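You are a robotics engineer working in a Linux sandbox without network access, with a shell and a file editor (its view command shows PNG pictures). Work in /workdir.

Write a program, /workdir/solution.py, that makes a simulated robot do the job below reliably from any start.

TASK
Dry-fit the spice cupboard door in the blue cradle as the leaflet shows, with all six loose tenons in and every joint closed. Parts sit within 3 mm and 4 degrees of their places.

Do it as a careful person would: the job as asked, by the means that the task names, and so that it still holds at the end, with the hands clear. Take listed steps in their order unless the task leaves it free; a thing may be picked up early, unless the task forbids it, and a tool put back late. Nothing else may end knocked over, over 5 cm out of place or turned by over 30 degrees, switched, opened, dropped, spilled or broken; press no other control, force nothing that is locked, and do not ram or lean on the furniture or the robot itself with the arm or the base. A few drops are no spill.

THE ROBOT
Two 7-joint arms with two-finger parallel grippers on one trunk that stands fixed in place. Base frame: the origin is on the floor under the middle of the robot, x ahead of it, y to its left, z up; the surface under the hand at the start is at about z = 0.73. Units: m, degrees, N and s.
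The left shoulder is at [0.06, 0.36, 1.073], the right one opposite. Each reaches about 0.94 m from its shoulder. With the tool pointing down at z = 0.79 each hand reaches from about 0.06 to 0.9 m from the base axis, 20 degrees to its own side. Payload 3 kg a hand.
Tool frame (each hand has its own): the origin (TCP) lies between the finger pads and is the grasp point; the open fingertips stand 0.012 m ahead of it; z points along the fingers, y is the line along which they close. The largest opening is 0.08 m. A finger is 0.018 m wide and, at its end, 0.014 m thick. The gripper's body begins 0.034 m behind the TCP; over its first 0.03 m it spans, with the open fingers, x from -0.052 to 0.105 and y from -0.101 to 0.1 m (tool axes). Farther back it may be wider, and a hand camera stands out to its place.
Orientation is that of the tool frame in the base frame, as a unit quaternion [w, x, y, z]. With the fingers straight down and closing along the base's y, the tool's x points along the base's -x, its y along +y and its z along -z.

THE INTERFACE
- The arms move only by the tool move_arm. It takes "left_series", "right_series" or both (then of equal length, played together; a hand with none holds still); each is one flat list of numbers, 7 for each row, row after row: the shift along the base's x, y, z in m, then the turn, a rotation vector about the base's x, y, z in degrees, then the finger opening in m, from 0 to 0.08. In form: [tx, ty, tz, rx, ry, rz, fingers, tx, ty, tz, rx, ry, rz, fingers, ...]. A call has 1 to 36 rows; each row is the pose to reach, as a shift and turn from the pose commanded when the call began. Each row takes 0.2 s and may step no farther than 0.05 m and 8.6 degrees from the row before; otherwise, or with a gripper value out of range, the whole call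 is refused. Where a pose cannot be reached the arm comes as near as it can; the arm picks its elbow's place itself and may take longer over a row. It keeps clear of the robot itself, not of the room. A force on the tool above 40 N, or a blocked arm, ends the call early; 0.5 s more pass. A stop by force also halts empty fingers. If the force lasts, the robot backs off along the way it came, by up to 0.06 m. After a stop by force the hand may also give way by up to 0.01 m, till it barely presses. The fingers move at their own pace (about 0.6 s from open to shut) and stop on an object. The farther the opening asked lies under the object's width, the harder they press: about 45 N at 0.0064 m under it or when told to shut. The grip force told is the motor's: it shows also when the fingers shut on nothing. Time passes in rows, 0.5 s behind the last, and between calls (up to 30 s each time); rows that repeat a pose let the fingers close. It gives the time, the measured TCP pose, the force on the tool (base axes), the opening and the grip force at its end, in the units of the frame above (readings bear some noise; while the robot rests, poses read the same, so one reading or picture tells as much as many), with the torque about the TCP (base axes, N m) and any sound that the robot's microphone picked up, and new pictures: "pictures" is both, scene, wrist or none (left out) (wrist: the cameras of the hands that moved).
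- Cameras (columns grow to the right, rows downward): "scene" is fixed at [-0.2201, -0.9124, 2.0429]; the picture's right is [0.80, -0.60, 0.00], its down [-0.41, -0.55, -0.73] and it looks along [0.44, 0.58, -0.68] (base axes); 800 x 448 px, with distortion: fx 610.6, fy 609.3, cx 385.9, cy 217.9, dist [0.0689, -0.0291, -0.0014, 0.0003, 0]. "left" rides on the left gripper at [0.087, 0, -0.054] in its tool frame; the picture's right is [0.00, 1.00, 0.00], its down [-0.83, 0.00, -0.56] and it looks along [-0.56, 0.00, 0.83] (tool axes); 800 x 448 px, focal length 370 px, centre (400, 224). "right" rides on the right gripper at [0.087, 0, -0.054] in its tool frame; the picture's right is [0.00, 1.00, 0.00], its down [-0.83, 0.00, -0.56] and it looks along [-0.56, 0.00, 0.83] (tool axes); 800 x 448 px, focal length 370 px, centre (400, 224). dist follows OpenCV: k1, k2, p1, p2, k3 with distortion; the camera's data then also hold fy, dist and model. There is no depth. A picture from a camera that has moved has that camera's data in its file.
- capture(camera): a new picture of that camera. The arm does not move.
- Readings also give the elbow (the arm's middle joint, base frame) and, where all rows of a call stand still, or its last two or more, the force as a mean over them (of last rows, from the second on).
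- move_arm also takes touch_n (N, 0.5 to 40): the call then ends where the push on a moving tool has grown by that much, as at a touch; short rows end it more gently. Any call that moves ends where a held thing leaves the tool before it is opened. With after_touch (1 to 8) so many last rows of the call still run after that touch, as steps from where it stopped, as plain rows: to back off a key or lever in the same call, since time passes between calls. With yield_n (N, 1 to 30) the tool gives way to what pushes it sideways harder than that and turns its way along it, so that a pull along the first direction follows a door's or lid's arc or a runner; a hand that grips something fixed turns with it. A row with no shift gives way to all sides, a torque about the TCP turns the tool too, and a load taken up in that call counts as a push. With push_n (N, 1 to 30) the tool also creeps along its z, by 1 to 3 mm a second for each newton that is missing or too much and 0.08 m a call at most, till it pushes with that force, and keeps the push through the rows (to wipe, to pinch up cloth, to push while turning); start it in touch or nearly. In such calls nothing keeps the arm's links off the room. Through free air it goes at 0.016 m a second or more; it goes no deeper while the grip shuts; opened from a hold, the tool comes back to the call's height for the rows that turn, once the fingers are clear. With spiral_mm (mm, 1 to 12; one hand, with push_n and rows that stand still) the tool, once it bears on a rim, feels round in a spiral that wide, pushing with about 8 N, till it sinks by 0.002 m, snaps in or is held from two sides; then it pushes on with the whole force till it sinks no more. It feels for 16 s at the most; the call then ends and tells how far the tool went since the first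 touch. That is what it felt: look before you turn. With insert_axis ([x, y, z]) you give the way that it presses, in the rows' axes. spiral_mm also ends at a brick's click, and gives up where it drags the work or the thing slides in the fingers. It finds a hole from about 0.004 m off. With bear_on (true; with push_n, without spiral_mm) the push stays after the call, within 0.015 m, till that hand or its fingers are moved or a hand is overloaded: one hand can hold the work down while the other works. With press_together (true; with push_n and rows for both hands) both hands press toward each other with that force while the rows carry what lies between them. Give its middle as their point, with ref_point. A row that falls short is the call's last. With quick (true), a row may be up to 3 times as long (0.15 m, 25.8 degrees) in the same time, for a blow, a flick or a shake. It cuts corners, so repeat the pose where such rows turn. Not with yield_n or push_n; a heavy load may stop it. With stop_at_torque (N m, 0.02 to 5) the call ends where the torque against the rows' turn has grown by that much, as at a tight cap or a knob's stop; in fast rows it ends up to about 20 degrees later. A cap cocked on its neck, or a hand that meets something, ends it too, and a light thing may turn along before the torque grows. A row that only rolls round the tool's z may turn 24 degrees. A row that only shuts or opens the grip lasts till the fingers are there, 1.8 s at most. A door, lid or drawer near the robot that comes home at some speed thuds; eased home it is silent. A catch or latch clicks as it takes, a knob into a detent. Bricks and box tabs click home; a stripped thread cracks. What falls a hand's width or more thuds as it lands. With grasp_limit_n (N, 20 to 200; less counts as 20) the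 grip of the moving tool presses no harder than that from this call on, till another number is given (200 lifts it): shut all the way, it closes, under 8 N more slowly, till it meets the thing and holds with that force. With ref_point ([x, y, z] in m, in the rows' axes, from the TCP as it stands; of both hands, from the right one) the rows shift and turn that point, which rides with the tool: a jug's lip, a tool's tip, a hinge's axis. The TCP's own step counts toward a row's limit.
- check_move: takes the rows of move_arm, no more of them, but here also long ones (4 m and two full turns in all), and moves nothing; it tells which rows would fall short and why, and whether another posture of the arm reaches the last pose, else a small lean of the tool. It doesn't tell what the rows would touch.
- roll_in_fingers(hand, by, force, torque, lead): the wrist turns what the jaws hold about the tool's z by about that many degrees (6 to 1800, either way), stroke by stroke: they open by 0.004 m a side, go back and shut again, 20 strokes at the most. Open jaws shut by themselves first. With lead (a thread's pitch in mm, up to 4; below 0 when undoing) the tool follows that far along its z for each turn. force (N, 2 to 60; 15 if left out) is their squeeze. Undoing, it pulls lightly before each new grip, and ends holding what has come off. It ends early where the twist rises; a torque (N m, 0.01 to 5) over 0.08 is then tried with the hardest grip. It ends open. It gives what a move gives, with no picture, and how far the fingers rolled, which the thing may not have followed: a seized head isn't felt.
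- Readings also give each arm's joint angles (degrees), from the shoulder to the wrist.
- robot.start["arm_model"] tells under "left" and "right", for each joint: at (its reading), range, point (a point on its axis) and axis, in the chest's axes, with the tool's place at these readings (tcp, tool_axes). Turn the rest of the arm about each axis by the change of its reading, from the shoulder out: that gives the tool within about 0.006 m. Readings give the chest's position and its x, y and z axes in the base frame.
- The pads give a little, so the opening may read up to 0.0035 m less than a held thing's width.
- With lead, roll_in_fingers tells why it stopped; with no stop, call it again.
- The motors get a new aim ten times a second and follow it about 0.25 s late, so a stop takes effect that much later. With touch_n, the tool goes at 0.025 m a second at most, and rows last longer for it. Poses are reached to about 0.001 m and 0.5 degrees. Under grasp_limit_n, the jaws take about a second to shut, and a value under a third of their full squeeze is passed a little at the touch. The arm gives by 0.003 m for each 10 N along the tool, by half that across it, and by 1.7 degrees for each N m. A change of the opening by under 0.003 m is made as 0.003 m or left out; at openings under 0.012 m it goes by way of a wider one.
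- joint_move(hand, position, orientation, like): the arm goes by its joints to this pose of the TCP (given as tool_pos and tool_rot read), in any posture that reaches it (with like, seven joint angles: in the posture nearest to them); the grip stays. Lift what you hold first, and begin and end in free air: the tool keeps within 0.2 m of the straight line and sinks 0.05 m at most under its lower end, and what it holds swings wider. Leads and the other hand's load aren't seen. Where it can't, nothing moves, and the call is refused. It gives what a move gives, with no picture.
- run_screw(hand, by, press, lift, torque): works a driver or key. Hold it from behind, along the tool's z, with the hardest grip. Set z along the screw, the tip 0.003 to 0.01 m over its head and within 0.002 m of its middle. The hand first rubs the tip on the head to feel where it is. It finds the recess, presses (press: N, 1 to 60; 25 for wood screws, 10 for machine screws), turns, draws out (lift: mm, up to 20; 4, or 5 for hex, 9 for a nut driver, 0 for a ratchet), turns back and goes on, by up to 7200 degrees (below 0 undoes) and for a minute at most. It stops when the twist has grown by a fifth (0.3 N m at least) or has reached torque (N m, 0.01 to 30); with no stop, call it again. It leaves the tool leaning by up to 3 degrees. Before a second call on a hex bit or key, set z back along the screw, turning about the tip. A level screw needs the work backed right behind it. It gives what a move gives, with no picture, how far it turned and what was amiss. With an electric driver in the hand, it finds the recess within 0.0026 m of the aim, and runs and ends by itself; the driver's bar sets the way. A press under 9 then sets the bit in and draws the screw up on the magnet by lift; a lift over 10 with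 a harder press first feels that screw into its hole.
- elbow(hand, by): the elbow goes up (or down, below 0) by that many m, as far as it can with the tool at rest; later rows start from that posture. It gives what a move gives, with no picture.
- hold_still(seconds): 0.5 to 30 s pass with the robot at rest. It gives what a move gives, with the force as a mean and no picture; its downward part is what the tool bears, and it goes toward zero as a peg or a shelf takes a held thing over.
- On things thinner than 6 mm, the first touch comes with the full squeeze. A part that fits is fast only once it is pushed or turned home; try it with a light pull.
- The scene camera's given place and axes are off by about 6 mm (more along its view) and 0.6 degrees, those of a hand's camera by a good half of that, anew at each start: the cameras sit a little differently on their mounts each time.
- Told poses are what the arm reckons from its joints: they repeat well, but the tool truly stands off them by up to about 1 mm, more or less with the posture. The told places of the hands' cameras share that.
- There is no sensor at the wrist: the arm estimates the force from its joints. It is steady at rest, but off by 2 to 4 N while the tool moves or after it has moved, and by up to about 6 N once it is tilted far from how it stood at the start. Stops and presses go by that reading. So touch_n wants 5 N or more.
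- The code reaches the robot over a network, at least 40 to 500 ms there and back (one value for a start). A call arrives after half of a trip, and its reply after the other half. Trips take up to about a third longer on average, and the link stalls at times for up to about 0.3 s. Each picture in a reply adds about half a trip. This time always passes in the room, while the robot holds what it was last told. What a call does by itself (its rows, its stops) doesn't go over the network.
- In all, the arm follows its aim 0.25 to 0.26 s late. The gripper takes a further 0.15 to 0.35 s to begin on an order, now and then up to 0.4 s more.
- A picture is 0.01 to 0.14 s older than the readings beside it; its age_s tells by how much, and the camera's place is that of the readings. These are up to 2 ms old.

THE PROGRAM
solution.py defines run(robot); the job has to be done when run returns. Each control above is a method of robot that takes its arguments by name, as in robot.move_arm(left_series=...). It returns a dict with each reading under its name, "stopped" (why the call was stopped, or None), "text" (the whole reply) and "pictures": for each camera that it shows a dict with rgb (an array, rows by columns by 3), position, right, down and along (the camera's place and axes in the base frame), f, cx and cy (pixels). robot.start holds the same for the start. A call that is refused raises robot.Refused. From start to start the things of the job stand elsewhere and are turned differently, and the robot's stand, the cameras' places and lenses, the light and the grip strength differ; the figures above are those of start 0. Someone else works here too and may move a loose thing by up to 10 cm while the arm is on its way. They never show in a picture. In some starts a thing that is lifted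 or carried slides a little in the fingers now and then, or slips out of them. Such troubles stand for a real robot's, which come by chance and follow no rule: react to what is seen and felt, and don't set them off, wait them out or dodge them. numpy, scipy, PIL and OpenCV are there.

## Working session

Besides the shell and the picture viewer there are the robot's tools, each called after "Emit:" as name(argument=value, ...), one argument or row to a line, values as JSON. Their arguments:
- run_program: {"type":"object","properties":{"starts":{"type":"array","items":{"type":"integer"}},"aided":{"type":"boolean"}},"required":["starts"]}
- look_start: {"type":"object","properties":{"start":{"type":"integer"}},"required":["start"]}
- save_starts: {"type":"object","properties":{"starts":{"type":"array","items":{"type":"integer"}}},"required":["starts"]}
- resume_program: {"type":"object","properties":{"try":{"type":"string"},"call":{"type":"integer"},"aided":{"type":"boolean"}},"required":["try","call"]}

Start 0 reads:
clock: 0.0
left_tool_pos: [0.6158, 0.2576, 1.0217]
left_tool_rot: [0.0, -0.001, 1.0, 0.0]
left_contact_force: [0.0, 0.0, 0.0]
left_torque: [0.0, 0.0, 0.0]
left_finger_gap: 0.0801
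left_finger_force: 0.0
left_joint angles: [5.4, 5.8, 5.2, 118.8, -0.7, 55.4, 11.0]
left_elbow: [0.1731, 0.342, 1.379]
right_tool_pos: [0.466, -0.2414, 0.9981]
right_tool_rot: [0.0, 0.0, 1.0, 0.0]
right_contact_force: [0.0, 0.0, 0.0]
right_torque: [0.0, 0.0, 0.0]
right_finger_gap: 0.0801
right_finger_force: 0.1
right_joint angles: [8.8, -15.9, 7.5, 147.6, 2.7, 48.2, 14.2]
right_elbow: [0.051, -0.351, 1.399]
chest position: [-0.0002, 0.0, 1.0729]
chest axes: [[1.0, 0.0004, 0.0], [-0.0004, 1.0, 0.0], [0.0, 0.0, 1.0]]
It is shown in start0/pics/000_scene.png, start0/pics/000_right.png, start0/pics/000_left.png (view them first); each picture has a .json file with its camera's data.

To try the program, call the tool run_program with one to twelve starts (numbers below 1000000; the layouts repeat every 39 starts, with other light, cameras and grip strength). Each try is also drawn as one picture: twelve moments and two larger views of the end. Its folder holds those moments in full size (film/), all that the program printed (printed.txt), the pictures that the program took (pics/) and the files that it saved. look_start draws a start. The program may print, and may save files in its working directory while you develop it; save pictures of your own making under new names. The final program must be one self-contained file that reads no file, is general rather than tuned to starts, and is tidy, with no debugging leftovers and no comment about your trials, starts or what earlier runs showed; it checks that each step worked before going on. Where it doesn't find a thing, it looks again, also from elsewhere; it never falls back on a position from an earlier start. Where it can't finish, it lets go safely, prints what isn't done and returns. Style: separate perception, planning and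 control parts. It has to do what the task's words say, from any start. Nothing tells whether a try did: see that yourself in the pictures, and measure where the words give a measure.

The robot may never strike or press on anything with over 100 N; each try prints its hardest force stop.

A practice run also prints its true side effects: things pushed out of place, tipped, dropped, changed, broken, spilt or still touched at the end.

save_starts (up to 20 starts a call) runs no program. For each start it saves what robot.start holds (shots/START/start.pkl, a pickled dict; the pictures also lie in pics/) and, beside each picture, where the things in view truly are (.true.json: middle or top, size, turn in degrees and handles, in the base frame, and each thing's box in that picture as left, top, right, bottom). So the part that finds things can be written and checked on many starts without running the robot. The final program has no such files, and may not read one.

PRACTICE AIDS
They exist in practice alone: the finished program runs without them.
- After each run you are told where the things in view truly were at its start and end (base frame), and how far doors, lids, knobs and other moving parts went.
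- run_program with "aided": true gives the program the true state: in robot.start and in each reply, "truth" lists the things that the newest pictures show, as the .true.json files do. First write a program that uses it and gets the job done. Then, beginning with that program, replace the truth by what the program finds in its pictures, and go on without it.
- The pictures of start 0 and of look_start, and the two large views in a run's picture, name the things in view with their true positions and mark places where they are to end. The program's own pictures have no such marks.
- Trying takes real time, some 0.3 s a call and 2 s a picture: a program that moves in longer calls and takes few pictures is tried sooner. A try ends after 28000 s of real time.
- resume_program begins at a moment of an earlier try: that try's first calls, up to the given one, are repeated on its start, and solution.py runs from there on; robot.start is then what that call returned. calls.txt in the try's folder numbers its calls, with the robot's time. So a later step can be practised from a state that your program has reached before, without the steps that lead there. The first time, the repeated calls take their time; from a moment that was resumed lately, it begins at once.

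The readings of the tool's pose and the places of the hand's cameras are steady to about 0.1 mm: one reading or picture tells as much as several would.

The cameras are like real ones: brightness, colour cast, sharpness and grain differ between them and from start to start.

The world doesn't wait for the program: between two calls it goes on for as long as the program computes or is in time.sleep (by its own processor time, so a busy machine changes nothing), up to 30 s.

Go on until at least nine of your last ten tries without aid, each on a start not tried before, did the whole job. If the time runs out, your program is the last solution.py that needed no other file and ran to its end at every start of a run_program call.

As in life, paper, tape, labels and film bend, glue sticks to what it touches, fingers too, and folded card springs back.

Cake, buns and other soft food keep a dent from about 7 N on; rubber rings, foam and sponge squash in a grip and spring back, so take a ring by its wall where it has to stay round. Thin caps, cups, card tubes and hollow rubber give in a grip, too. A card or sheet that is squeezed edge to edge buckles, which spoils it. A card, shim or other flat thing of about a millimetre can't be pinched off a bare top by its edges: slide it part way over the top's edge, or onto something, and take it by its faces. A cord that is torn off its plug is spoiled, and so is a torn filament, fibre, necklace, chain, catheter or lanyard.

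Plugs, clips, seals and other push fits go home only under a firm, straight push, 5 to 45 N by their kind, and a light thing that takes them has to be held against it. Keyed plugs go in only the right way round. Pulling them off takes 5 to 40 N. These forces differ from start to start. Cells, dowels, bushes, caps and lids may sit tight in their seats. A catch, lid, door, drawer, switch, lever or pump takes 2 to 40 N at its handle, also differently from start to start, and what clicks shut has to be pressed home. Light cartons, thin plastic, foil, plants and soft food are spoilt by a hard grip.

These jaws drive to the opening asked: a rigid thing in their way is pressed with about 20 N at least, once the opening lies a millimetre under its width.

```bash
cd /workdir; ls -laR . | head -50; cat start0/pics/*.json; nproc; free -g; python3 -V; python3 -c "import numpy, scipy, cv2, PIL; print(numpy.__version__, scipy.__version__, cv2.__version__, PIL.__version__)"; pip list 2>/dev/null
```

```text
.:
total 16
drwxr-xr-x  4 agent agent 4096 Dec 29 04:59 .
drwxr-xr-x 22 root  root  4096 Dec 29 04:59 ..
drwxr-xr-x  2 agent agent 4096 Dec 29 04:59 pics
drwxr-xr-x  3 agent agent 4096 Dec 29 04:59 start0

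./pics:
total 8
drwxr-xr-x 2 agent agent 4096 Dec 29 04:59 .
drwxr-xr-x 4 agent agent 4096 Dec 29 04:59 ..

./start0:
total 12
drwxr-xr-x 3 agent agent 4096 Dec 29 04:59 .
drwxr-xr-x 4 agent agent 4096 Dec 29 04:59 ..
drwxr-xr-x 2 agent agent 4096 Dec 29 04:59 pics

./start0/pics:
total 1460
drwxr-xr-x 2 agent agent   4096 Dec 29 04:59 .
drwxr-xr-x 3 agent agent   4096 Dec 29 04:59 ..
-rw-r--r-- 1 agent agent    192 Jan  1  1970 000_left.json
-rw-r--r-- 1 agent agent 435671 Jan  1  1970 000_left.png
-rw-r--r-- 1 agent agent    195 Jan  1  1970 000_right.json
-rw-r--r-- 1 agent agent 442809 Jan  1  1970 000_right.png
-rw-r--r-- 1 agent agent    279 Jan  1  1970 000_scene.json
-rw-r--r-- 1 agent agent 589644 Jan  1  1970 000_scene.png
{"position": [0.5289, 0.2571, 1.0749], "right": [-0.001, 1.0, 0.001], "down": [0.8262, 0.0003, 0.5634], "along": [0.5634, 0.0014, -0.8262], "f": 369.9, "cx": 400.0, "cy": 224.0, "age_s": 0.04}{"position": [0.3797, -0.2414, 1.0517], "right": [-0.0007, 1.0, 0.0005], "down": [0.8266, 0.0003, 0.5628], "along": [0.5628, 0.0008, -0.8266], "f": 369.9, "cx": 400.0, "cy": 224.0, "age_s": 0.02}{"position": [-0.2201, -0.9124, 2.0429], "right": [0.7994, -0.6008, 0.0], "down": [-0.4105, -0.5462, -0.7302], "along": [0.4387, 0.5837, -0.6832], "f": 610.6, "cx": 385.9, "cy": 217.9, "fy": 609.3, "dist": [0.0689, -0.0291, -0.0014, 0.0003, 0], "model": "radial", "age_s": 0.039}2
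               total        used        free      shared  buff/cache   available
Mem:               3           0           3           0           0           3
Swap:              0           0           0
Python 3.13.15
2.3.5 1.16.1 4.12.0 12.3.0
```

View /workdir/start0/pics/000_scene.png

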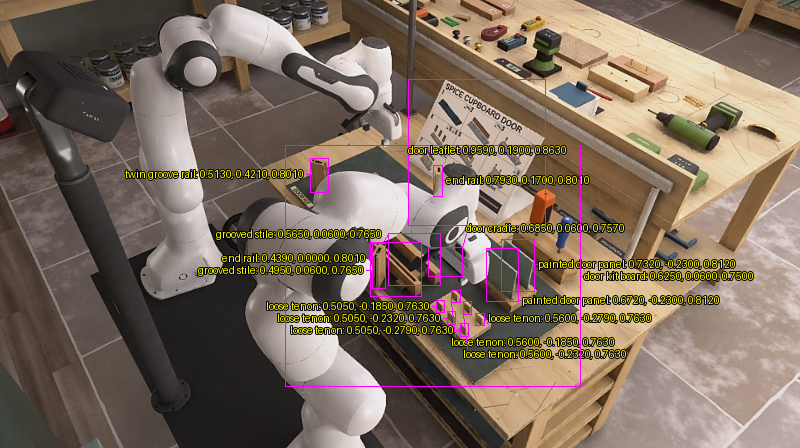

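View /workdir/start0/pics/000_right.png

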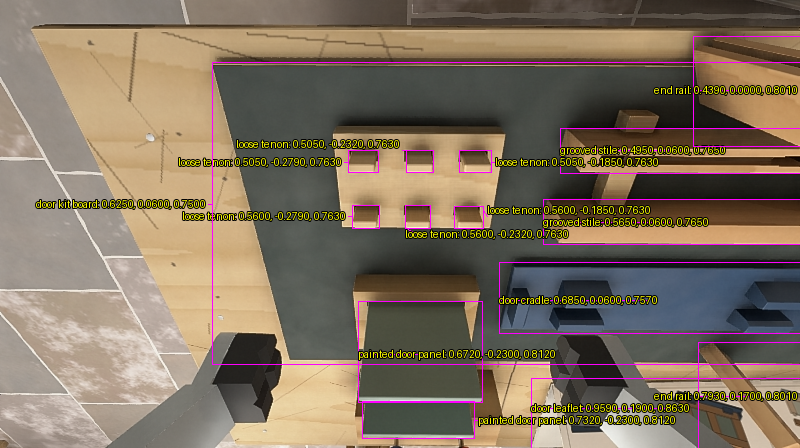

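View /workdir/start0/pics/000_left.png

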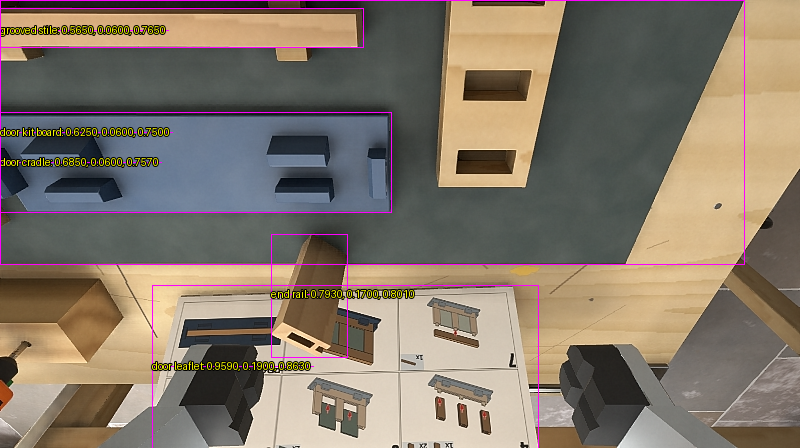

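Emit:
save_starts(
  starts=[0,1,2,3,4,5,6,7,8,9,10,11,12,13,14,15,16,17,18,19],
)

```text
shots/0: start.pkl, pics/000_scene.true.json, pics/000_right.true.json, pics/000_left.true.json
shots/1: start.pkl, pics/000_scene.true.json, pics/000_right.true.json, pics/000_left.true.json
shots/2: start.pkl, pics/000_scene.true.json, pics/000_right.true.json, pics/000_left.true.json
shots/3: start.pkl, pics/000_scene.true.json, pics/000_right.true.json, pics/000_left.true.json
shots/4: start.pkl, pics/000_scene.true.json, pics/000_right.true.json, pics/000_left.true.json
shots/5: start.pkl, pics/000_scene.true.json, pics/000_right.true.json, pics/000_left.true.json
shots/6: start.pkl, pics/000_scene.true.json, pics/000_right.true.json, pics/000_left.true.json
shots/7: start.pkl, pics/000_scene.true.json, pics/000_right.true.json, pics/000_left.true.json
shots/8: start.pkl, pics/000_scene.true.json, pics/000_right.true.json, pics/000_left.true.json
shots/9: start.pkl, pics/000_scene.true.json, pics/000_right.true.json, pics/000_left.true.json
shots/10: start.pkl, pics/000_scene.true.json, pics/000_right.true.json, pics/000_left.true.json
shots/11: start.pkl, pics/000_scene.true.json, pics/000_right.true.json, pics/000_left.true.json
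shots/12: start.pkl, pics/000_scene.true.json, pics/000_right.true.json, pics/000_left.true.json
shots/13: start.pkl, pics/000_scene.true.json, pics/000_right.true.json, pics/000_left.true.json
shots/14: start.pkl, pics/000_scene.true.json, pics/000_right.true.json, pics/000_left.true.json
shots/15: start.pkl, pics/000_scene.true.json, pics/000_right.true.json, pics/000_left.true.json
shots/16: start.pkl, pics/000_scene.true.json, pics/000_right.true.json, pics/000_left.true.json
shots/17: start.pkl, pics/000_scene.true.json, pics/000_right.true.json, pics/000_left.true.json
shots/18: start.pkl, pics/000_scene.true.json, pics/000_right.true.json, pics/000_left.true.json
shots/19: start.pkl, pics/000_scene.true.json, pics/000_right.true.json, pics/000_left.true.json
```

Emit:
save_starts(
  starts=[20,21,22,23,24,25,26,27,28,29,30,31,32,33,34,35,36,37,38],
)

```text
shots/20: start.pkl, pics/000_scene.true.json, pics/000_right.true.json, pics/000_left.true.json
shots/21: start.pkl, pics/000_scene.true.json, pics/000_right.true.json, pics/000_left.true.json
shots/22: start.pkl, pics/000_scene.true.json, pics/000_right.true.json, pics/000_left.true.json
shots/23: start.pkl, pics/000_scene.true.json, pics/000_right.true.json, pics/000_left.true.json
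shots/24: start.pkl, pics/000_scene.true.json, pics/000_right.true.json, pics/000_left.true.json
shots/25: start.pkl, pics/000_scene.true.json, pics/000_right.true.json, pics/000_left.true.json
shots/26: start.pkl, pics/000_scene.true.json, pics/000_right.true.json, pics/000_left.true.json
shots/27: start.pkl, pics/000_scene.true.json, pics/000_right.true.json, pics/000_left.true.json
shots/28: start.pkl, pics/000_scene.true.json, pics/000_right.true.json, pics/000_left.true.json
shots/29: start.pkl, pics/000_scene.true.json, pics/000_right.true.json, pics/000_left.true.json
shots/30: start.pkl, pics/000_scene.true.json, pics/000_right.true.json, pics/000_left.true.json
shots/31: start.pkl, pics/000_scene.true.json, pics/000_right.true.json, pics/000_left.true.json
shots/32: start.pkl, pics/000_scene.true.json, pics/000_right.true.json, pics/000_left.true.json
shots/33: start.pkl, pics/000_scene.true.json, pics/000_right.true.json, pics/000_left.true.json
shots/34: start.pkl, pics/000_scene.true.json, pics/000_right.true.json, pics/000_left.true.json
shots/35: start.pkl, pics/000_scene.true.json, pics/000_right.true.json, pics/000_left.true.json
shots/36: start.pkl, pics/000_scene.true.json, pics/000_right.true.json, pics/000_left.true.json
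shots/37: start.pkl, pics/000_scene.true.json, pics/000_right.true.json, pics/000_left.true.json
shots/38: start.pkl, pics/000_scene.true.json, pics/000_right.true.json, pics/000_left.true.json
```

```bash
cd /workdir; ls shots/0 shots/0/pics; cat shots/0/pics/000_scene.true.json; echo; python3 -c "
import pickle
d=pickle.load(open('shots/0/start.pkl','rb'))
for k,v in d.items():
    if k=='pictures':
        for c,p in v.items(): print(c,{kk:(vv if kk!='rgb' else vv.shape) for kk,vv in p.items()})
    else: print(k,repr(v))
"
```

```text
shots/0:
pics
start.pkl

shots/0/pics:
000_left.json
000_left.png
000_left.true.json
000_right.json
000_right.png
000_right.true.json
000_scene.json
000_scene.png
000_scene.true.json
{"time_s": 0.0, "things": [{"name": "grooved stile", "centre": [0.495, 0.06, 0.765], "size": [0.33, 0.02, 0.045], "yaw": -90.0, "tilt": 0, "foot_top_z": [0.743, 0.788], "box": [370, 242, 421, 296]}, {"name": "grooved stile", "centre": [0.565, 0.06, 0.765], "size": [0.33, 0.02, 0.045], "yaw": -90.0, "tilt": 180, "foot_top_z": [0.743, 0.788], "box": [388, 233, 440, 285]}, {"name": "end rail", "centre": [0.439, 0.0, 0.801], "size": [0.048, 0.02, 0.125], "yaw": -150.0, "tilt": 0, "foot_top_z": [0.739, 0.864], "box": [372, 243, 385, 288]}, {"name": "twin groove rail", "centre": [0.513, 0.421, 0.801], "size": [0.048, 0.02, 0.125], "yaw": -59.0, "tilt": 0, "foot_top_z": [0.739, 0.864], "box": [310, 158, 328, 192]}, {"name": "end rail", "centre": [0.793, 0.17, 0.801], "size": [0.048, 0.02, 0.125], "yaw": 50.0, "tilt": 0, "foot_top_z": [0.739, 0.864], "box": [433, 165, 442, 196]}, {"name": "painted door panel", "centre": [0.672, -0.23, 0.812], "size": [0.104, 0.006, 0.138], "yaw": -90.0, "tilt": 2, "foot_top_z": [0.743, 0.881], "box": [486, 248, 518, 301]}, {"name":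 "painted door panel", "centre": [0.732, -0.23, 0.812], "size": [0.104, 0.006, 0.138], "yaw": -90.0, "tilt": 2, "foot_top_z": [0.743, 0.881], "box": [501, 239, 534, 291]}, {"name": "loose tenon", "centre": [0.505, -0.185, 0.763], "size": [0.022, 0.008, 0.04], "yaw": -90.0, "tilt": 0, "foot_top_z": [0.743, 0.783], "box": [436, 300, 444, 312]}, {"name": "loose tenon", "centre": [0.505, -0.232, 0.763], "size": [0.022, 0.008, 0.04], "yaw": -90.0, "tilt": 0, "foot_top_z": [0.743, 0.783], "box": [447, 311, 455, 324]}, {"name": "loose tenon", "centre": [0.505, -0.279, 0.763], "size": [0.022, 0.008, 0.04], "yaw": -90.0, "tilt": 0, "foot_top_z": [0.743, 0.783], "box": [460, 323, 468, 336]}, {"name": "loose tenon", "centre": [0.56, -0.185, 0.763], "size": [0.022, 0.008, 0.04], "yaw": -90.0, "tilt": 0, "foot_top_z": [0.743, 0.783], "box": [451, 290, 460, 302]}, {"name": "loose tenon", "centre": [0.56, -0.232, 0.763], "size": [0.022, 0.008, 0.04], "yaw": -90.0, "tilt": 0, "foot_top_z": [0.743, 0.783], "box": [463, 301, 471, 314]}, {"name": "loose tenon", "centre": [0.56, -0.279, 0.763], "size": [0.022, 0.008, 0.04], "yaw": -90.0, "tilt": 0, "foot_top_z": [0.743, 0.783], "box": [475, 313, 484, 325]}, {"name": "door cradle", "centre": [0.685, 0.06, 0.757], "size": [0.37, 0.1, 0.036], "yaw": -90.0, "tilt": 0, "foot_top_z": [0.739, 0.775], "box": [428, 247, 462, 276]}, {"name": "door kit board", "centre": [0.625, 0.06, 0.75], "size": [0.92, 0.38, 0.041], "yaw": -90.0, "tilt": 0, "foot_top_z": [0.73, 0.771], "box": [285, 145, 580, 386]}, {"name": "door leaflet", "centre": [0.959, 0.19, 0.863], "size": [0.42, 0.193, 0.265], "yaw": -88.0, "tilt": 0, "foot_top_z": [0.73, 0.995], "box": [408, 79, 545, 225]}]}
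stopped None
text 'clock: 0.0\nleft_tool_pos: [0.6158, 0.2576, 1.0217]\nleft_tool_rot: [0.0, -0.001, 1.0, 0.0]\nleft_contact_force: [0.0, 0.0, 0.0]\nleft_torque: [0.0, 0.0, 0.0]\nleft_finger_gap: 0.0801\nleft_finger_force: 0.0\nleft_joint angles: [5.4, 5.8, 5.2, 118.8, -0.7, 55.4, 11.0]\nleft_elbow: [0.1731, 0.342, 1.379]\nright_tool_pos: [0.466, -0.2414, 0.9981]\nright_tool_rot: [0.0, 0.0, 1.0, 0.0]\nright_contact_force: [0.0, 0.0, 0.0]\nright_torque: [0.0, 0.0, 0.0]\nright_finger_gap: 0.0801\nright_finger_force: 0.1\nright_joint angles: [8.8, -15.9, 7.5, 147.6, 2.7, 48.2, 14.2]\nright_elbow: [0.051, -0.351, 1.399]\nchest position: [-0.0002, 0.0, 1.0729]\nchest axes: [[1.0, 0.0004, 0.0], [-0.0004, 1.0, 0.0], [0.0, 0.0, 1.0]]'
clock 0.0
left_tool_pos [0.6158, 0.2576, 1.0217]
left_tool_rot [0.0, -0.001, 1.0, 0.0]
left_contact_force [0.0, 0.0, 0.0]
left_torque [0.0, 0.0, 0.0]
left_finger_gap 0.0801
left_finger_force 0.0
left_joint angles [5.4, 5.8, 5.2, 118.8, -0.7, 55.4, 11.0]
left_elbow [0.1731, 0.342, 1.379]
right_tool_pos [0.466, -0.2414, 0.9981]
right_tool_rot [0.0, 0.0, 1.0, 0.0]
right_contact_force [0.0, 0.0, 0.0]
right_torque [0.0, 0.0, 0.0]
right_finger_gap 0.0801
right_finger_force 0.1
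right_joint angles [8.8, -15.9, 7.5, 147.6, 2.7, 48.2, 14.2]
right_elbow [0.051, -0.351, 1.399]
chest position [-0.0002, 0.0, 1.0729]
chest axes [[1.0, 0.0004, 0.0], [-0.0004, 1.0, 0.0], [0.0, 0.0, 1.0]]
scene {'position': array([-0.2201, -0.9124,  2.0429]), 'right': array([ 0.7994, -0.6008,  0.    ]), 'down': array([-0.4105, -0.5462, -0.7302]), 'along': array([ 0.4387,  0.5837, -0.6832]), 'f': 610.6, 'cx': 385.9, 'cy': 217.9, 'fy': 609.3, 'dist': array([ 0.0689, -0.0291, -0.0014,  0.0003,  0.    ]), 'model': 'radial', 'age_s': 0.039, 'rgb': (448, 800, 3)}
right {'position': array([ 0.3797, -0.2414,  1.0517]), 'right': array([-7.e-04,  1.e+00,  5.e-04]), 'down': array([8.266e-01, 3.000e-04, 5.628e-01]), 'along': array([ 5.628e-01,  8.000e-04, -8.266e-01]), 'f': 369.9, 'cx': 400.0, 'cy': 224.0, 'age_s': 0.02, 'rgb': (448, 800, 3)}
left {'position': array([0.5289, 0.2571, 1.0749]), 'right': array([-0.001,  1.   ,  0.001]), 'down': array([8.262e-01, 3.000e-04, 5.634e-01]), 'along': array([ 0.5634,  0.0014, -0.8262]), 'f': 369.9, 'cx': 400.0, 'cy': 224.0, 'age_s': 0.04, 'rgb': (448, 800, 3)}
arm_model {'left': {'at': [5.4, 5.85, 5.18, 118.78, -0.67, 55.38, 10.97], 'range': [[-164.0, 164.0], [-99.0, 99.0], [-164.0, 164.0], [6.0, 174.0], [-164.0, 164.0], [-33.0, 179.0], [-209.0, 119.0]], 'point': [[0.06, 0.36, 0.0], [0.06, 0.36, 0.0], [0.092, 0.357, 0.3144], [0.1727, 0.3419, 0.306], [0.5293, 0.274, 0.1558], [0.5293, 0.274, 0.1558], [0.6157, 0.2574, 0.0489]], 'axis': [[0.0, 0.0, -1.0], [0.0941, 0.9956, 0.0], [-0.1014, 0.0096, -0.9948], [0.1831, 0.983, -0.0092], [-0.8082, 0.1559, 0.5678], [0.1897, 0.9818, 0.0004], [-0.0005, -0.0004, 1.0]], 'slides': [False, False, False, False, False, False, False], 'tcp': [0.6157, 0.2574, -0.0511], 'tool_axes': [[-1.0, -0.0005, -0.0005], [-0.0005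, 1.0, 0.0004], [0.0005, 0.0004, -1.0]]}, 'right': {'at': [8.77, -15.93, 7.5, 147.59, 2.74, 48.25, 14.15], 'range': [[-164.0, 164.0], [-99.0, 99.0], [-164.0, 164.0], [6.0, 174.0], [-164.0, 164.0], [-33.0, 179.0], [-209.0, 119.0]], 'point': [[0.06, -0.36, 0.0], [0.06, -0.36, 0.0], [-0.0257, -0.3732, 0.3039], [0.0504, -0.3506, 0.3263], [0.3804, -0.2633, 0.1321], [0.3804, -0.2633, 0.1321], [0.4657, -0.2418, 0.025]], 'axis': [[0.0, 0.0, 1.0], [-0.1525, 0.9883, 0.0], [-0.2713, -0.0419, 0.9616], [-0.2753, 0.9607, -0.0358], [0.7233, 0.1824, -0.666], [-0.2447, 0.9696, -0.0002], [-0.0001, -0.0002, -1.0]], 'slides': [False, False, False, False, False, False, False], 'tcp': [0.4657, -0.2418, -0.075], 'tool_axes': [[-1.0, -0.0002, 0.0001], [-0.0002, 1.0, -0.0002], [-0.0001, -0.0002, -1.0]]}}
```

```bash
cd /workdir; python3 -c "
import json,pickle
for s in range(39):
    d=pickle.load(open(f'shots/{s}/start.pkl','rb'))
    T={}
    L=[]
    for c in ['scene','left','right']:
        for t in json.load(open(f'shots/{s}/pics/000_{c}.true.json'))['things']:
            k=(t['name'],tuple(t['centre']))
            if k not in T: T[k]=t
    print('START',s,d['left_tool_pos'],d['right_tool_pos'],d['chest position'],d['pictures']['scene']['position'])
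    for k,t in T.items():
        if 'tenon' in k[0]: continue
        print('   ',t['name'],t['centre'],t['size'],t['yaw'],t['tilt'])
" > all.txt; head -150 all.txt
```

```text
START 0 [0.6158, 0.2576, 1.0217] [0.466, -0.2414, 0.9981] [-0.0002, 0.0, 1.0729] [-0.2201 -0.9124  2.0429]
    grooved stile [0.495, 0.06, 0.765] [0.33, 0.02, 0.045] -90.0 0
    grooved stile [0.565, 0.06, 0.765] [0.33, 0.02, 0.045] -90.0 180
    end rail [0.439, 0.0, 0.801] [0.048, 0.02, 0.125] -150.0 0
    twin groove rail [0.513, 0.421, 0.801] [0.048, 0.02, 0.125] -59.0 0
    end rail [0.793, 0.17, 0.801] [0.048, 0.02, 0.125] 50.0 0
    painted door panel [0.672, -0.23, 0.812] [0.104, 0.006, 0.138] -90.0 2
    painted door panel [0.732, -0.23, 0.812] [0.104, 0.006, 0.138] -90.0 2
    door cradle [0.685, 0.06, 0.757] [0.37, 0.1, 0.036] -90.0 0
    door kit board [0.625, 0.06, 0.75] [0.92, 0.38, 0.041] -90.0 0
    door leaflet [0.959, 0.19, 0.863] [0.42, 0.193, 0.265] -88.0 0
START 1 [0.5855, 0.2266, 1.0072] [0.5642, -0.2504, 1.0249] [-0.0, -0.0002, 1.073] [0.1094 0.7058 1.4266]
    grooved stile [0.545, 0.06, 0.765] [0.33, 0.02, 0.045] -90.0 0
    grooved stile [0.615, 0.06, 0.765] [0.33, 0.02, 0.045] -90.0 180
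    end rail [0.805, 0.325, 0.801] [0.048, 0.02, 0.125] 63.0 0
    twin groove rail [0.813, 0.192, 0.801] [0.048, 0.02, 0.125] -82.0 0
    end rail [0.501, 0.093, 0.801] [0.048, 0.02, 0.125] -59.0 0
    painted door panel [0.722, -0.23, 0.812] [0.104, 0.006, 0.138] -90.0 2
    painted door panel [0.782, -0.23, 0.812] [0.104, 0.006, 0.138] -90.0 2
    door kit board [0.675, 0.06, 0.75] [0.92, 0.38, 0.041] -90.0 0
    door cradle [0.735, 0.06, 0.757] [0.37, 0.1, 0.036] -90.0 0
    electric cross screwdriver [0.929, -0.167, 0.889] [0.042, 0.042, 0.134] -90.0 0
START 2 [0.5019, 0.1804, 1.0527] [0.5244, -0.2668, 1.0548] [0.0003, 0.0001, 1.0731] [ 0.0758 -1.0146  2.0686]
    grooved stile [0.545, 0.06, 0.765] [0.33, 0.02, 0.045] -90.0 0
    grooved stile [0.615, 0.06, 0.765] [0.33, 0.02, 0.045] -90.0 180
    end rail [0.686, 0.424, 0.801] [0.048, 0.02, 0.125] -158.0 0
    twin groove rail [0.795, 0.385, 0.801] [0.048, 0.02, 0.125] -144.0 0
    end rail [0.551, 0.406, 0.801] [0.048, 0.02, 0.125] 89.0 0
    painted door panel [0.722, -0.23, 0.812] [0.104, 0.006, 0.138] -90.0 2
    painted door panel [0.782, -0.23, 0.812] [0.104, 0.006, 0.138] -90.0 2
    door kit board [0.675, 0.06, 0.75] [0.92, 0.38, 0.041] -90.0 0
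    door cradle [0.735, 0.06, 0.757] [0.37, 0.1, 0.036] -90.0 0
    electric cross screwdriver [0.929, -0.167, 0.889] [0.042, 0.042, 0.134] -90.0 0
START 3 [0.5088, 0.318, 1.027] [0.6059, -0.1802, 1.0853] [0.0, 0.0, 1.0728] [-0.0032 -0.7328  2.2242]
    grooved stile [0.445, 0.16, 0.765] [0.33, 0.02, 0.045] -90.0 0
    grooved stile [0.515, 0.16, 0.765] [0.33, 0.02, 0.045] -90.0 180
    end rail [0.563, 0.518, 0.801] [0.048, 0.02, 0.125] -111.0 0
    twin groove rail [0.412, 0.399, 0.801] [0.048, 0.02, 0.125] 130.0 0
    end rail [0.747, 0.259, 0.801] [0.048, 0.02, 0.125] -66.0 0
    painted door panel [0.622, -0.13, 0.812] [0.104, 0.006, 0.138] -90.0 2
    painted door panel [0.682, -0.13, 0.812] [0.104, 0.006, 0.138] -90.0 2
    electric cross screwdriver [0.829, -0.067, 0.889] [0.042, 0.042, 0.134] -90.0 0
    cross screwdriver [0.83, -0.151, 0.831] [0.032, 0.028, 0.19] -90.0 1
    door kit board [0.575, 0.16, 0.75] [0.92, 0.38, 0.041] -90.0 0
START 4 [0.6169, 0.2721, 1.0642] [0.5172, -0.2254, 1.0229] [0.0, -0.0001, 1.0728] [0.2141 1.1611 1.5455]
    grooved stile [0.545, 0.11, 0.765] [0.33, 0.02, 0.045] -90.0 0
    grooved stile [0.615, 0.11, 0.765] [0.33, 0.02, 0.045] -90.0 180
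    end rail [0.753, 0.461, 0.801] [0.048, 0.02, 0.125] -34.0 0
    twin groove rail [0.546, 0.335, 0.801] [0.048, 0.02, 0.125] 103.0 0
    end rail [0.792, 0.358, 0.801] [0.048, 0.02, 0.125] -56.0 0
    painted door panel [0.722, -0.18, 0.812] [0.104, 0.006, 0.138] -90.0 2
    painted door panel [0.782, -0.18, 0.812] [0.104, 0.006, 0.138] -90.0 2
    door cradle [0.735, 0.11, 0.757] [0.37, 0.1, 0.036] -90.0 0
    door kit board [0.675, 0.11, 0.75] [0.92, 0.38, 0.041] -90.0 0
    electric cross screwdriver [0.929, -0.117, 0.889] [0.042, 0.042, 0.134] -90.0 0
START 5 [0.6654, 0.1202, 0.9959] [0.3983, -0.3327, 1.0125] [0.0001, -0.0001, 1.0731] [ 0.5457 -0.5855  1.659 ]
    grooved stile [0.595, -0.04, 0.765] [0.33, 0.02, 0.045] -90.0 0
    grooved stile [0.665, -0.04, 0.765] [0.33, 0.02, 0.045] -90.0 180
    end rail [0.578, 0.259, 0.801] [0.048, 0.02, 0.125] 148.0 0
    twin groove rail [0.822, 0.214, 0.801] [0.048, 0.02, 0.125] 140.0 0
    end rail [0.702, 0.021, 0.801] [0.048, 0.02, 0.125] -97.0 0
    painted door panel [0.772, -0.33, 0.812] [0.104, 0.006, 0.138] -90.0 2
    painted door panel [0.835, -0.33, 0.812] [0.104, 0.006, 0.138] -90.0 0
    door kit board [0.725, -0.04, 0.75] [0.92, 0.38, 0.041] -90.0 0
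    door cradle [0.785, -0.04, 0.757] [0.37, 0.1, 0.036] -90.0 0
    door leaflet [1.047, 0.05, 0.863] [0.42, 0.193, 0.265] -86.0 0
START 6 [0.6215, 0.1888, 1.0801] [0.5109, -0.2744, 1.0852] [-0.0001, -0.0001, 1.0731] [0.0403 1.0468 1.5859]
    grooved stile [0.437, -0.112, 0.761] [0.33, 0.02, 0.045] 92.0 0
    grooved stile [0.565, 0.06, 0.765] [0.33, 0.02, 0.045] -90.0 180
    end rail [0.463, 0.101, 0.801] [0.048, 0.02, 0.125] -14.0 0
    twin groove rail [0.5, 0.243, 0.801] [0.048, 0.02, 0.125] -144.0 0
    end rail [0.44, 0.252, 0.801] [0.048, 0.02, 0.125] -77.0 0
    painted door panel [0.672, -0.23, 0.812] [0.104, 0.006, 0.138] -90.0 2
    painted door panel [0.732, -0.23, 0.812] [0.104, 0.006, 0.138] -90.0 2
    door cradle [0.685, 0.06, 0.757] [0.37, 0.1, 0.036] -90.0 0
    door kit board [0.625, 0.06, 0.75] [0.92, 0.38, 0.041] -90.0 0
    door leaflet [0.951, 0.245, 0.863] [0.42, 0.193, 0.265] -87.0 0
START 7 [0.5472, 0.2038, 1.0826] [0.4648, -0.3024, 1.0144] [0.0002, -0.0, 1.0731] [0.1385 0.6815 1.4343]
    grooved stile [0.545, 0.06, 0.765] [0.33, 0.02, 0.045] -90.0 0
    grooved stile [0.615, 0.06, 0.765] [0.33, 0.02, 0.045] -90.0 180
    end rail [0.508, 0.386, 0.801] [0.048, 0.02, 0.125] -30.0 0
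    twin groove rail [0.658, 0.168, 0.801] [0.048, 0.02, 0.125] -90.0 0
    end rail [0.77, 0.287, 0.801] [0.048, 0.02, 0.125] -115.0 0
    painted door panel [0.722, -0.23, 0.812] [0.104, 0.006, 0.138] -90.0 2
    painted door panel [0.782, -0.23, 0.812] [0.104, 0.006, 0.138] -90.0 2
    door kit board [0.675, 0.06, 0.75] [0.92, 0.38, 0.041] -90.0 0
    door cradle [0.735, 0.06, 0.757] [0.37, 0.1, 0.036] -90.0 0
START 8 [0.6427, 0.1667, 1.0847] [0.5665, -0.3575, 1.065] [-0.0001, -0.0001, 1.073] [0.2031 0.6906 1.4888]
    grooved stile [0.445, 0.01, 0.765] [0.33, 0.02, 0.045] -90.0 0
    grooved stile [0.515, 0.01, 0.765] [0.33, 0.02, 0.045] -90.0 180
    end rail [0.386, 0.26, 0.801] [0.048, 0.02, 0.125] -76.0 0
    twin groove rail [0.624, 0.381, 0.801] [0.048, 0.02, 0.125] -148.0 0
    end rail [0.734, 0.116, 0.801] [0.048, 0.02, 0.125] -175.0 0
    painted door panel [0.622, -0.28, 0.812] [0.104, 0.006, 0.138] -90.0 2
    painted door panel [0.682, -0.28, 0.812] [0.104, 0.006, 0.138] -90.0 2
    cross screwdriver [0.83, -0.301, 0.831] [0.032, 0.028, 0.19] -90.0 1
    electric cross screwdriver [0.829, -0.217, 0.889] [0.042, 0.042, 0.134] -90.0 0
    door leaflet [0.894, 0.164, 0.863] [0.42, 0.193, 0.265] -88.0 0
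START 9 [0.5449, 0.1977, 1.0154] [0.5289, -0.2362, 1.0473] [0.0001, -0.0001, 1.0729] [0.1482 0.6479 1.4894]
    grooved stile [0.787, 0.125, 0.761] [0.33, 0.02, 0.045] -96.0 0
    grooved stile [0.565, 0.06, 0.765] [0.33, 0.02, 0.045] -90.0 180
    end rail [0.724, 0.37, 0.801] [0.048, 0.02, 0.125] 52.0 0
    twin groove rail [0.456, 0.334, 0.801] [0.048, 0.02, 0.125] -74.0 0
    end rail [0.461, 0.248, 0.801] [0.048, 0.02, 0.125] 20.0 0
    painted door panel [0.672, -0.23, 0.812] [0.104, 0.006, 0.138] -90.0 2
    painted door panel [0.732, -0.23, 0.812] [0.104, 0.006, 0.138] -90.0 2
    door kit board [0.625, 0.06, 0.75] [0.92, 0.38, 0.041] -90.0 0
    door cradle [0.685, 0.06, 0.757] [0.37, 0.1, 0.036] -90.0 0
    electric cross screwdriver [0.879, -0.167, 0.889] [0.042, 0.042, 0.134] -90.0 0
START 10 [0.5521, 0.2312, 0.9868] [0.5799, -0.3021, 1.0583] [0.0, -0.0001, 1.073] [0.1616 1.0888 1.5897]
    grooved stile [0.437, 0.02, 0.761] [0.33, 0.02, 0.045] 94.0 0
    grooved stile [0.565, 0.11, 0.765] [0.33, 0.02, 0.045] -90.0 180
    end rail [0.444, 0.289, 0.801] [0.048, 0.02, 0.125] -175.0 0
    twin groove rail [0.698, 0.434, 0.801] [0.048, 0.02, 0.125] -25.0 0
    end rail [0.576, 0.326, 0.801] [0.048, 0.02, 0.125] -8.0 0
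    painted door panel [0.675, -0.18, 0.812] [0.104, 0.006, 0.138] -90.0 0
    painted door panel [0.735, -0.18, 0.812] [0.104, 0.006, 0.138] -90.0 0
    door kit board [0.625, 0.11, 0.75] [0.92, 0.38, 0.041] -90.0 0
    door cradle [0.685, 0.11, 0.757] [0.37, 0.1, 0.036] -90.0 0
    cross screwdriver [0.88, -0.201, 0.831] [0.032, 0.028, 0.19] -90.0 1
START 11 [0.481, 0.0659, 1.0065] [0.4711, -0.3043, 1.0508] [0.0002, -0.0, 1.073] [ 0.2605 -0.7816  1.901 ]
    grooved stile [0.496, -0.135, 0.761] [0.33, 0.02, 0.045] -90.0 0
    grooved stile [0.615, -0.04, 0.765] [0.33, 0.02, 0.045] -90.0 180
    end rail [0.562, 0.03, 0.801] [0.048, 0.02, 0.125] 135.0 0
    twin groove rail [0.505, 0.24, 0.801] [0.048, 0.02, 0.125] -21.0 0
    end rail [0.811, 0.172, 0.801] [0.048, 0.02, 0.125] 0.0 0
    painted door panel [0.722, -0.33, 0.812] [0.104, 0.006, 0.138] -90.0 2
    painted door panel [0.782, -0.33, 0.812] [0.104, 0.006, 0.138] -90.0 2
    door kit board [0.675, -0.04, 0.75] [0.92, 0.38, 0.041] -90.0 0
    door cradle [0.735, -0.04, 0.757] [0.37, 0.1, 0.036] -90.0 0
START 12 [0.652, 0.1187, 1.0086] [0.555, -0.4177, 1.0193] [-0.0, 0.0001, 1.073] [ 0.4301 -0.2161  1.8131]
    grooved stile [0.545, 0.01, 0.765] [0.33, 0.02, 0.045] -90.0 0
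    grooved stile [0.615, 0.01, 0.765] [0.33, 0.02, 0.045] -90.0 180
    end rail [0.517, 0.264, 0.801] [0.048, 0.02, 0.125] 87.0 0
    twin groove rail [0.822, 0.213, 0.801] [0.048, 0.02, 0.125] 2.0 0
    end rail [0.725, 0.347, 0.801] [0.048, 0.02, 0.125] 8.0 0
    painted door panel [0.722, -0.28, 0.812] [0.104, 0.006, 0.138] -90.0 2
    painted door panel [0.782, -0.28, 0.812] [0.104, 0.006, 0.138] -90.0 2
    door cradle [0.735, 0.01, 0.757] [0.37, 0.1, 0.036] -90.0 0
    door kit board [0.675, 0.01, 0.75] [0.92, 0.38, 0.041] -90.0 0
    door leaflet [0.994, 0.148, 0.863] [0.42, 0.193, 0.265] -91.0 0
START 13 [0.6537, 0.2185, 1.0495] [0.5347, -0.3681, 0.9861] [0.0001, 0.0001, 1.0729] [ 0.0841 -0.1784  2.1264]
    grooved stile [0.27, -0.116, 0.752] [0.33, 0.02, 0.045] 89.0 0
    grooved stile [0.415, 0.06, 0.765] [0.33, 0.02, 0.045] -90.0 180
    end rail [0.312, 0.369, 0.801] [0.048, 0.02, 0.125] -95.0 0
    twin groove rail [0.445, 0.424, 0.801] [0.048, 0.02, 0.125] -161.0 0
    end rail [0.344, 0.005, 0.801] [0.048, 0.02, 0.125] 74.0 0
    painted door panel [0.522, -0.23, 0.812] [0.104, 0.006, 0.138] -90.0 2
    painted door panel [0.582, -0.23, 0.812] [0.104, 0.006, 0.138] -90.0 2
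    cross screwdriver [0.73, -0.251, 0.831] [0.032, 0.028, 0.19] -90.0 1Traceback (most recent call last):
  File "<string>", line 14, in <module>
    print('   ',t['name'],t['centre'],t['size'],t['yaw'],t['tilt'])
                                      ~^^^^^^^^
KeyError: 'size'
```

```bash
cd /workdir; mkdir -p v; python3 -c "
import cv2,numpy as np
for k in range(4):
    ims=[cv2.imread(f'shots/{s}/pics/000_scene.png') for s in range(k*6,k*6+6)]
    m=np.vstack([np.hstack(ims[i*2:i*2+2]) for i in range(3)])
    cv2.imwrite(f'v/sc{k}.png',m)
"
```

```text
(no output)
```

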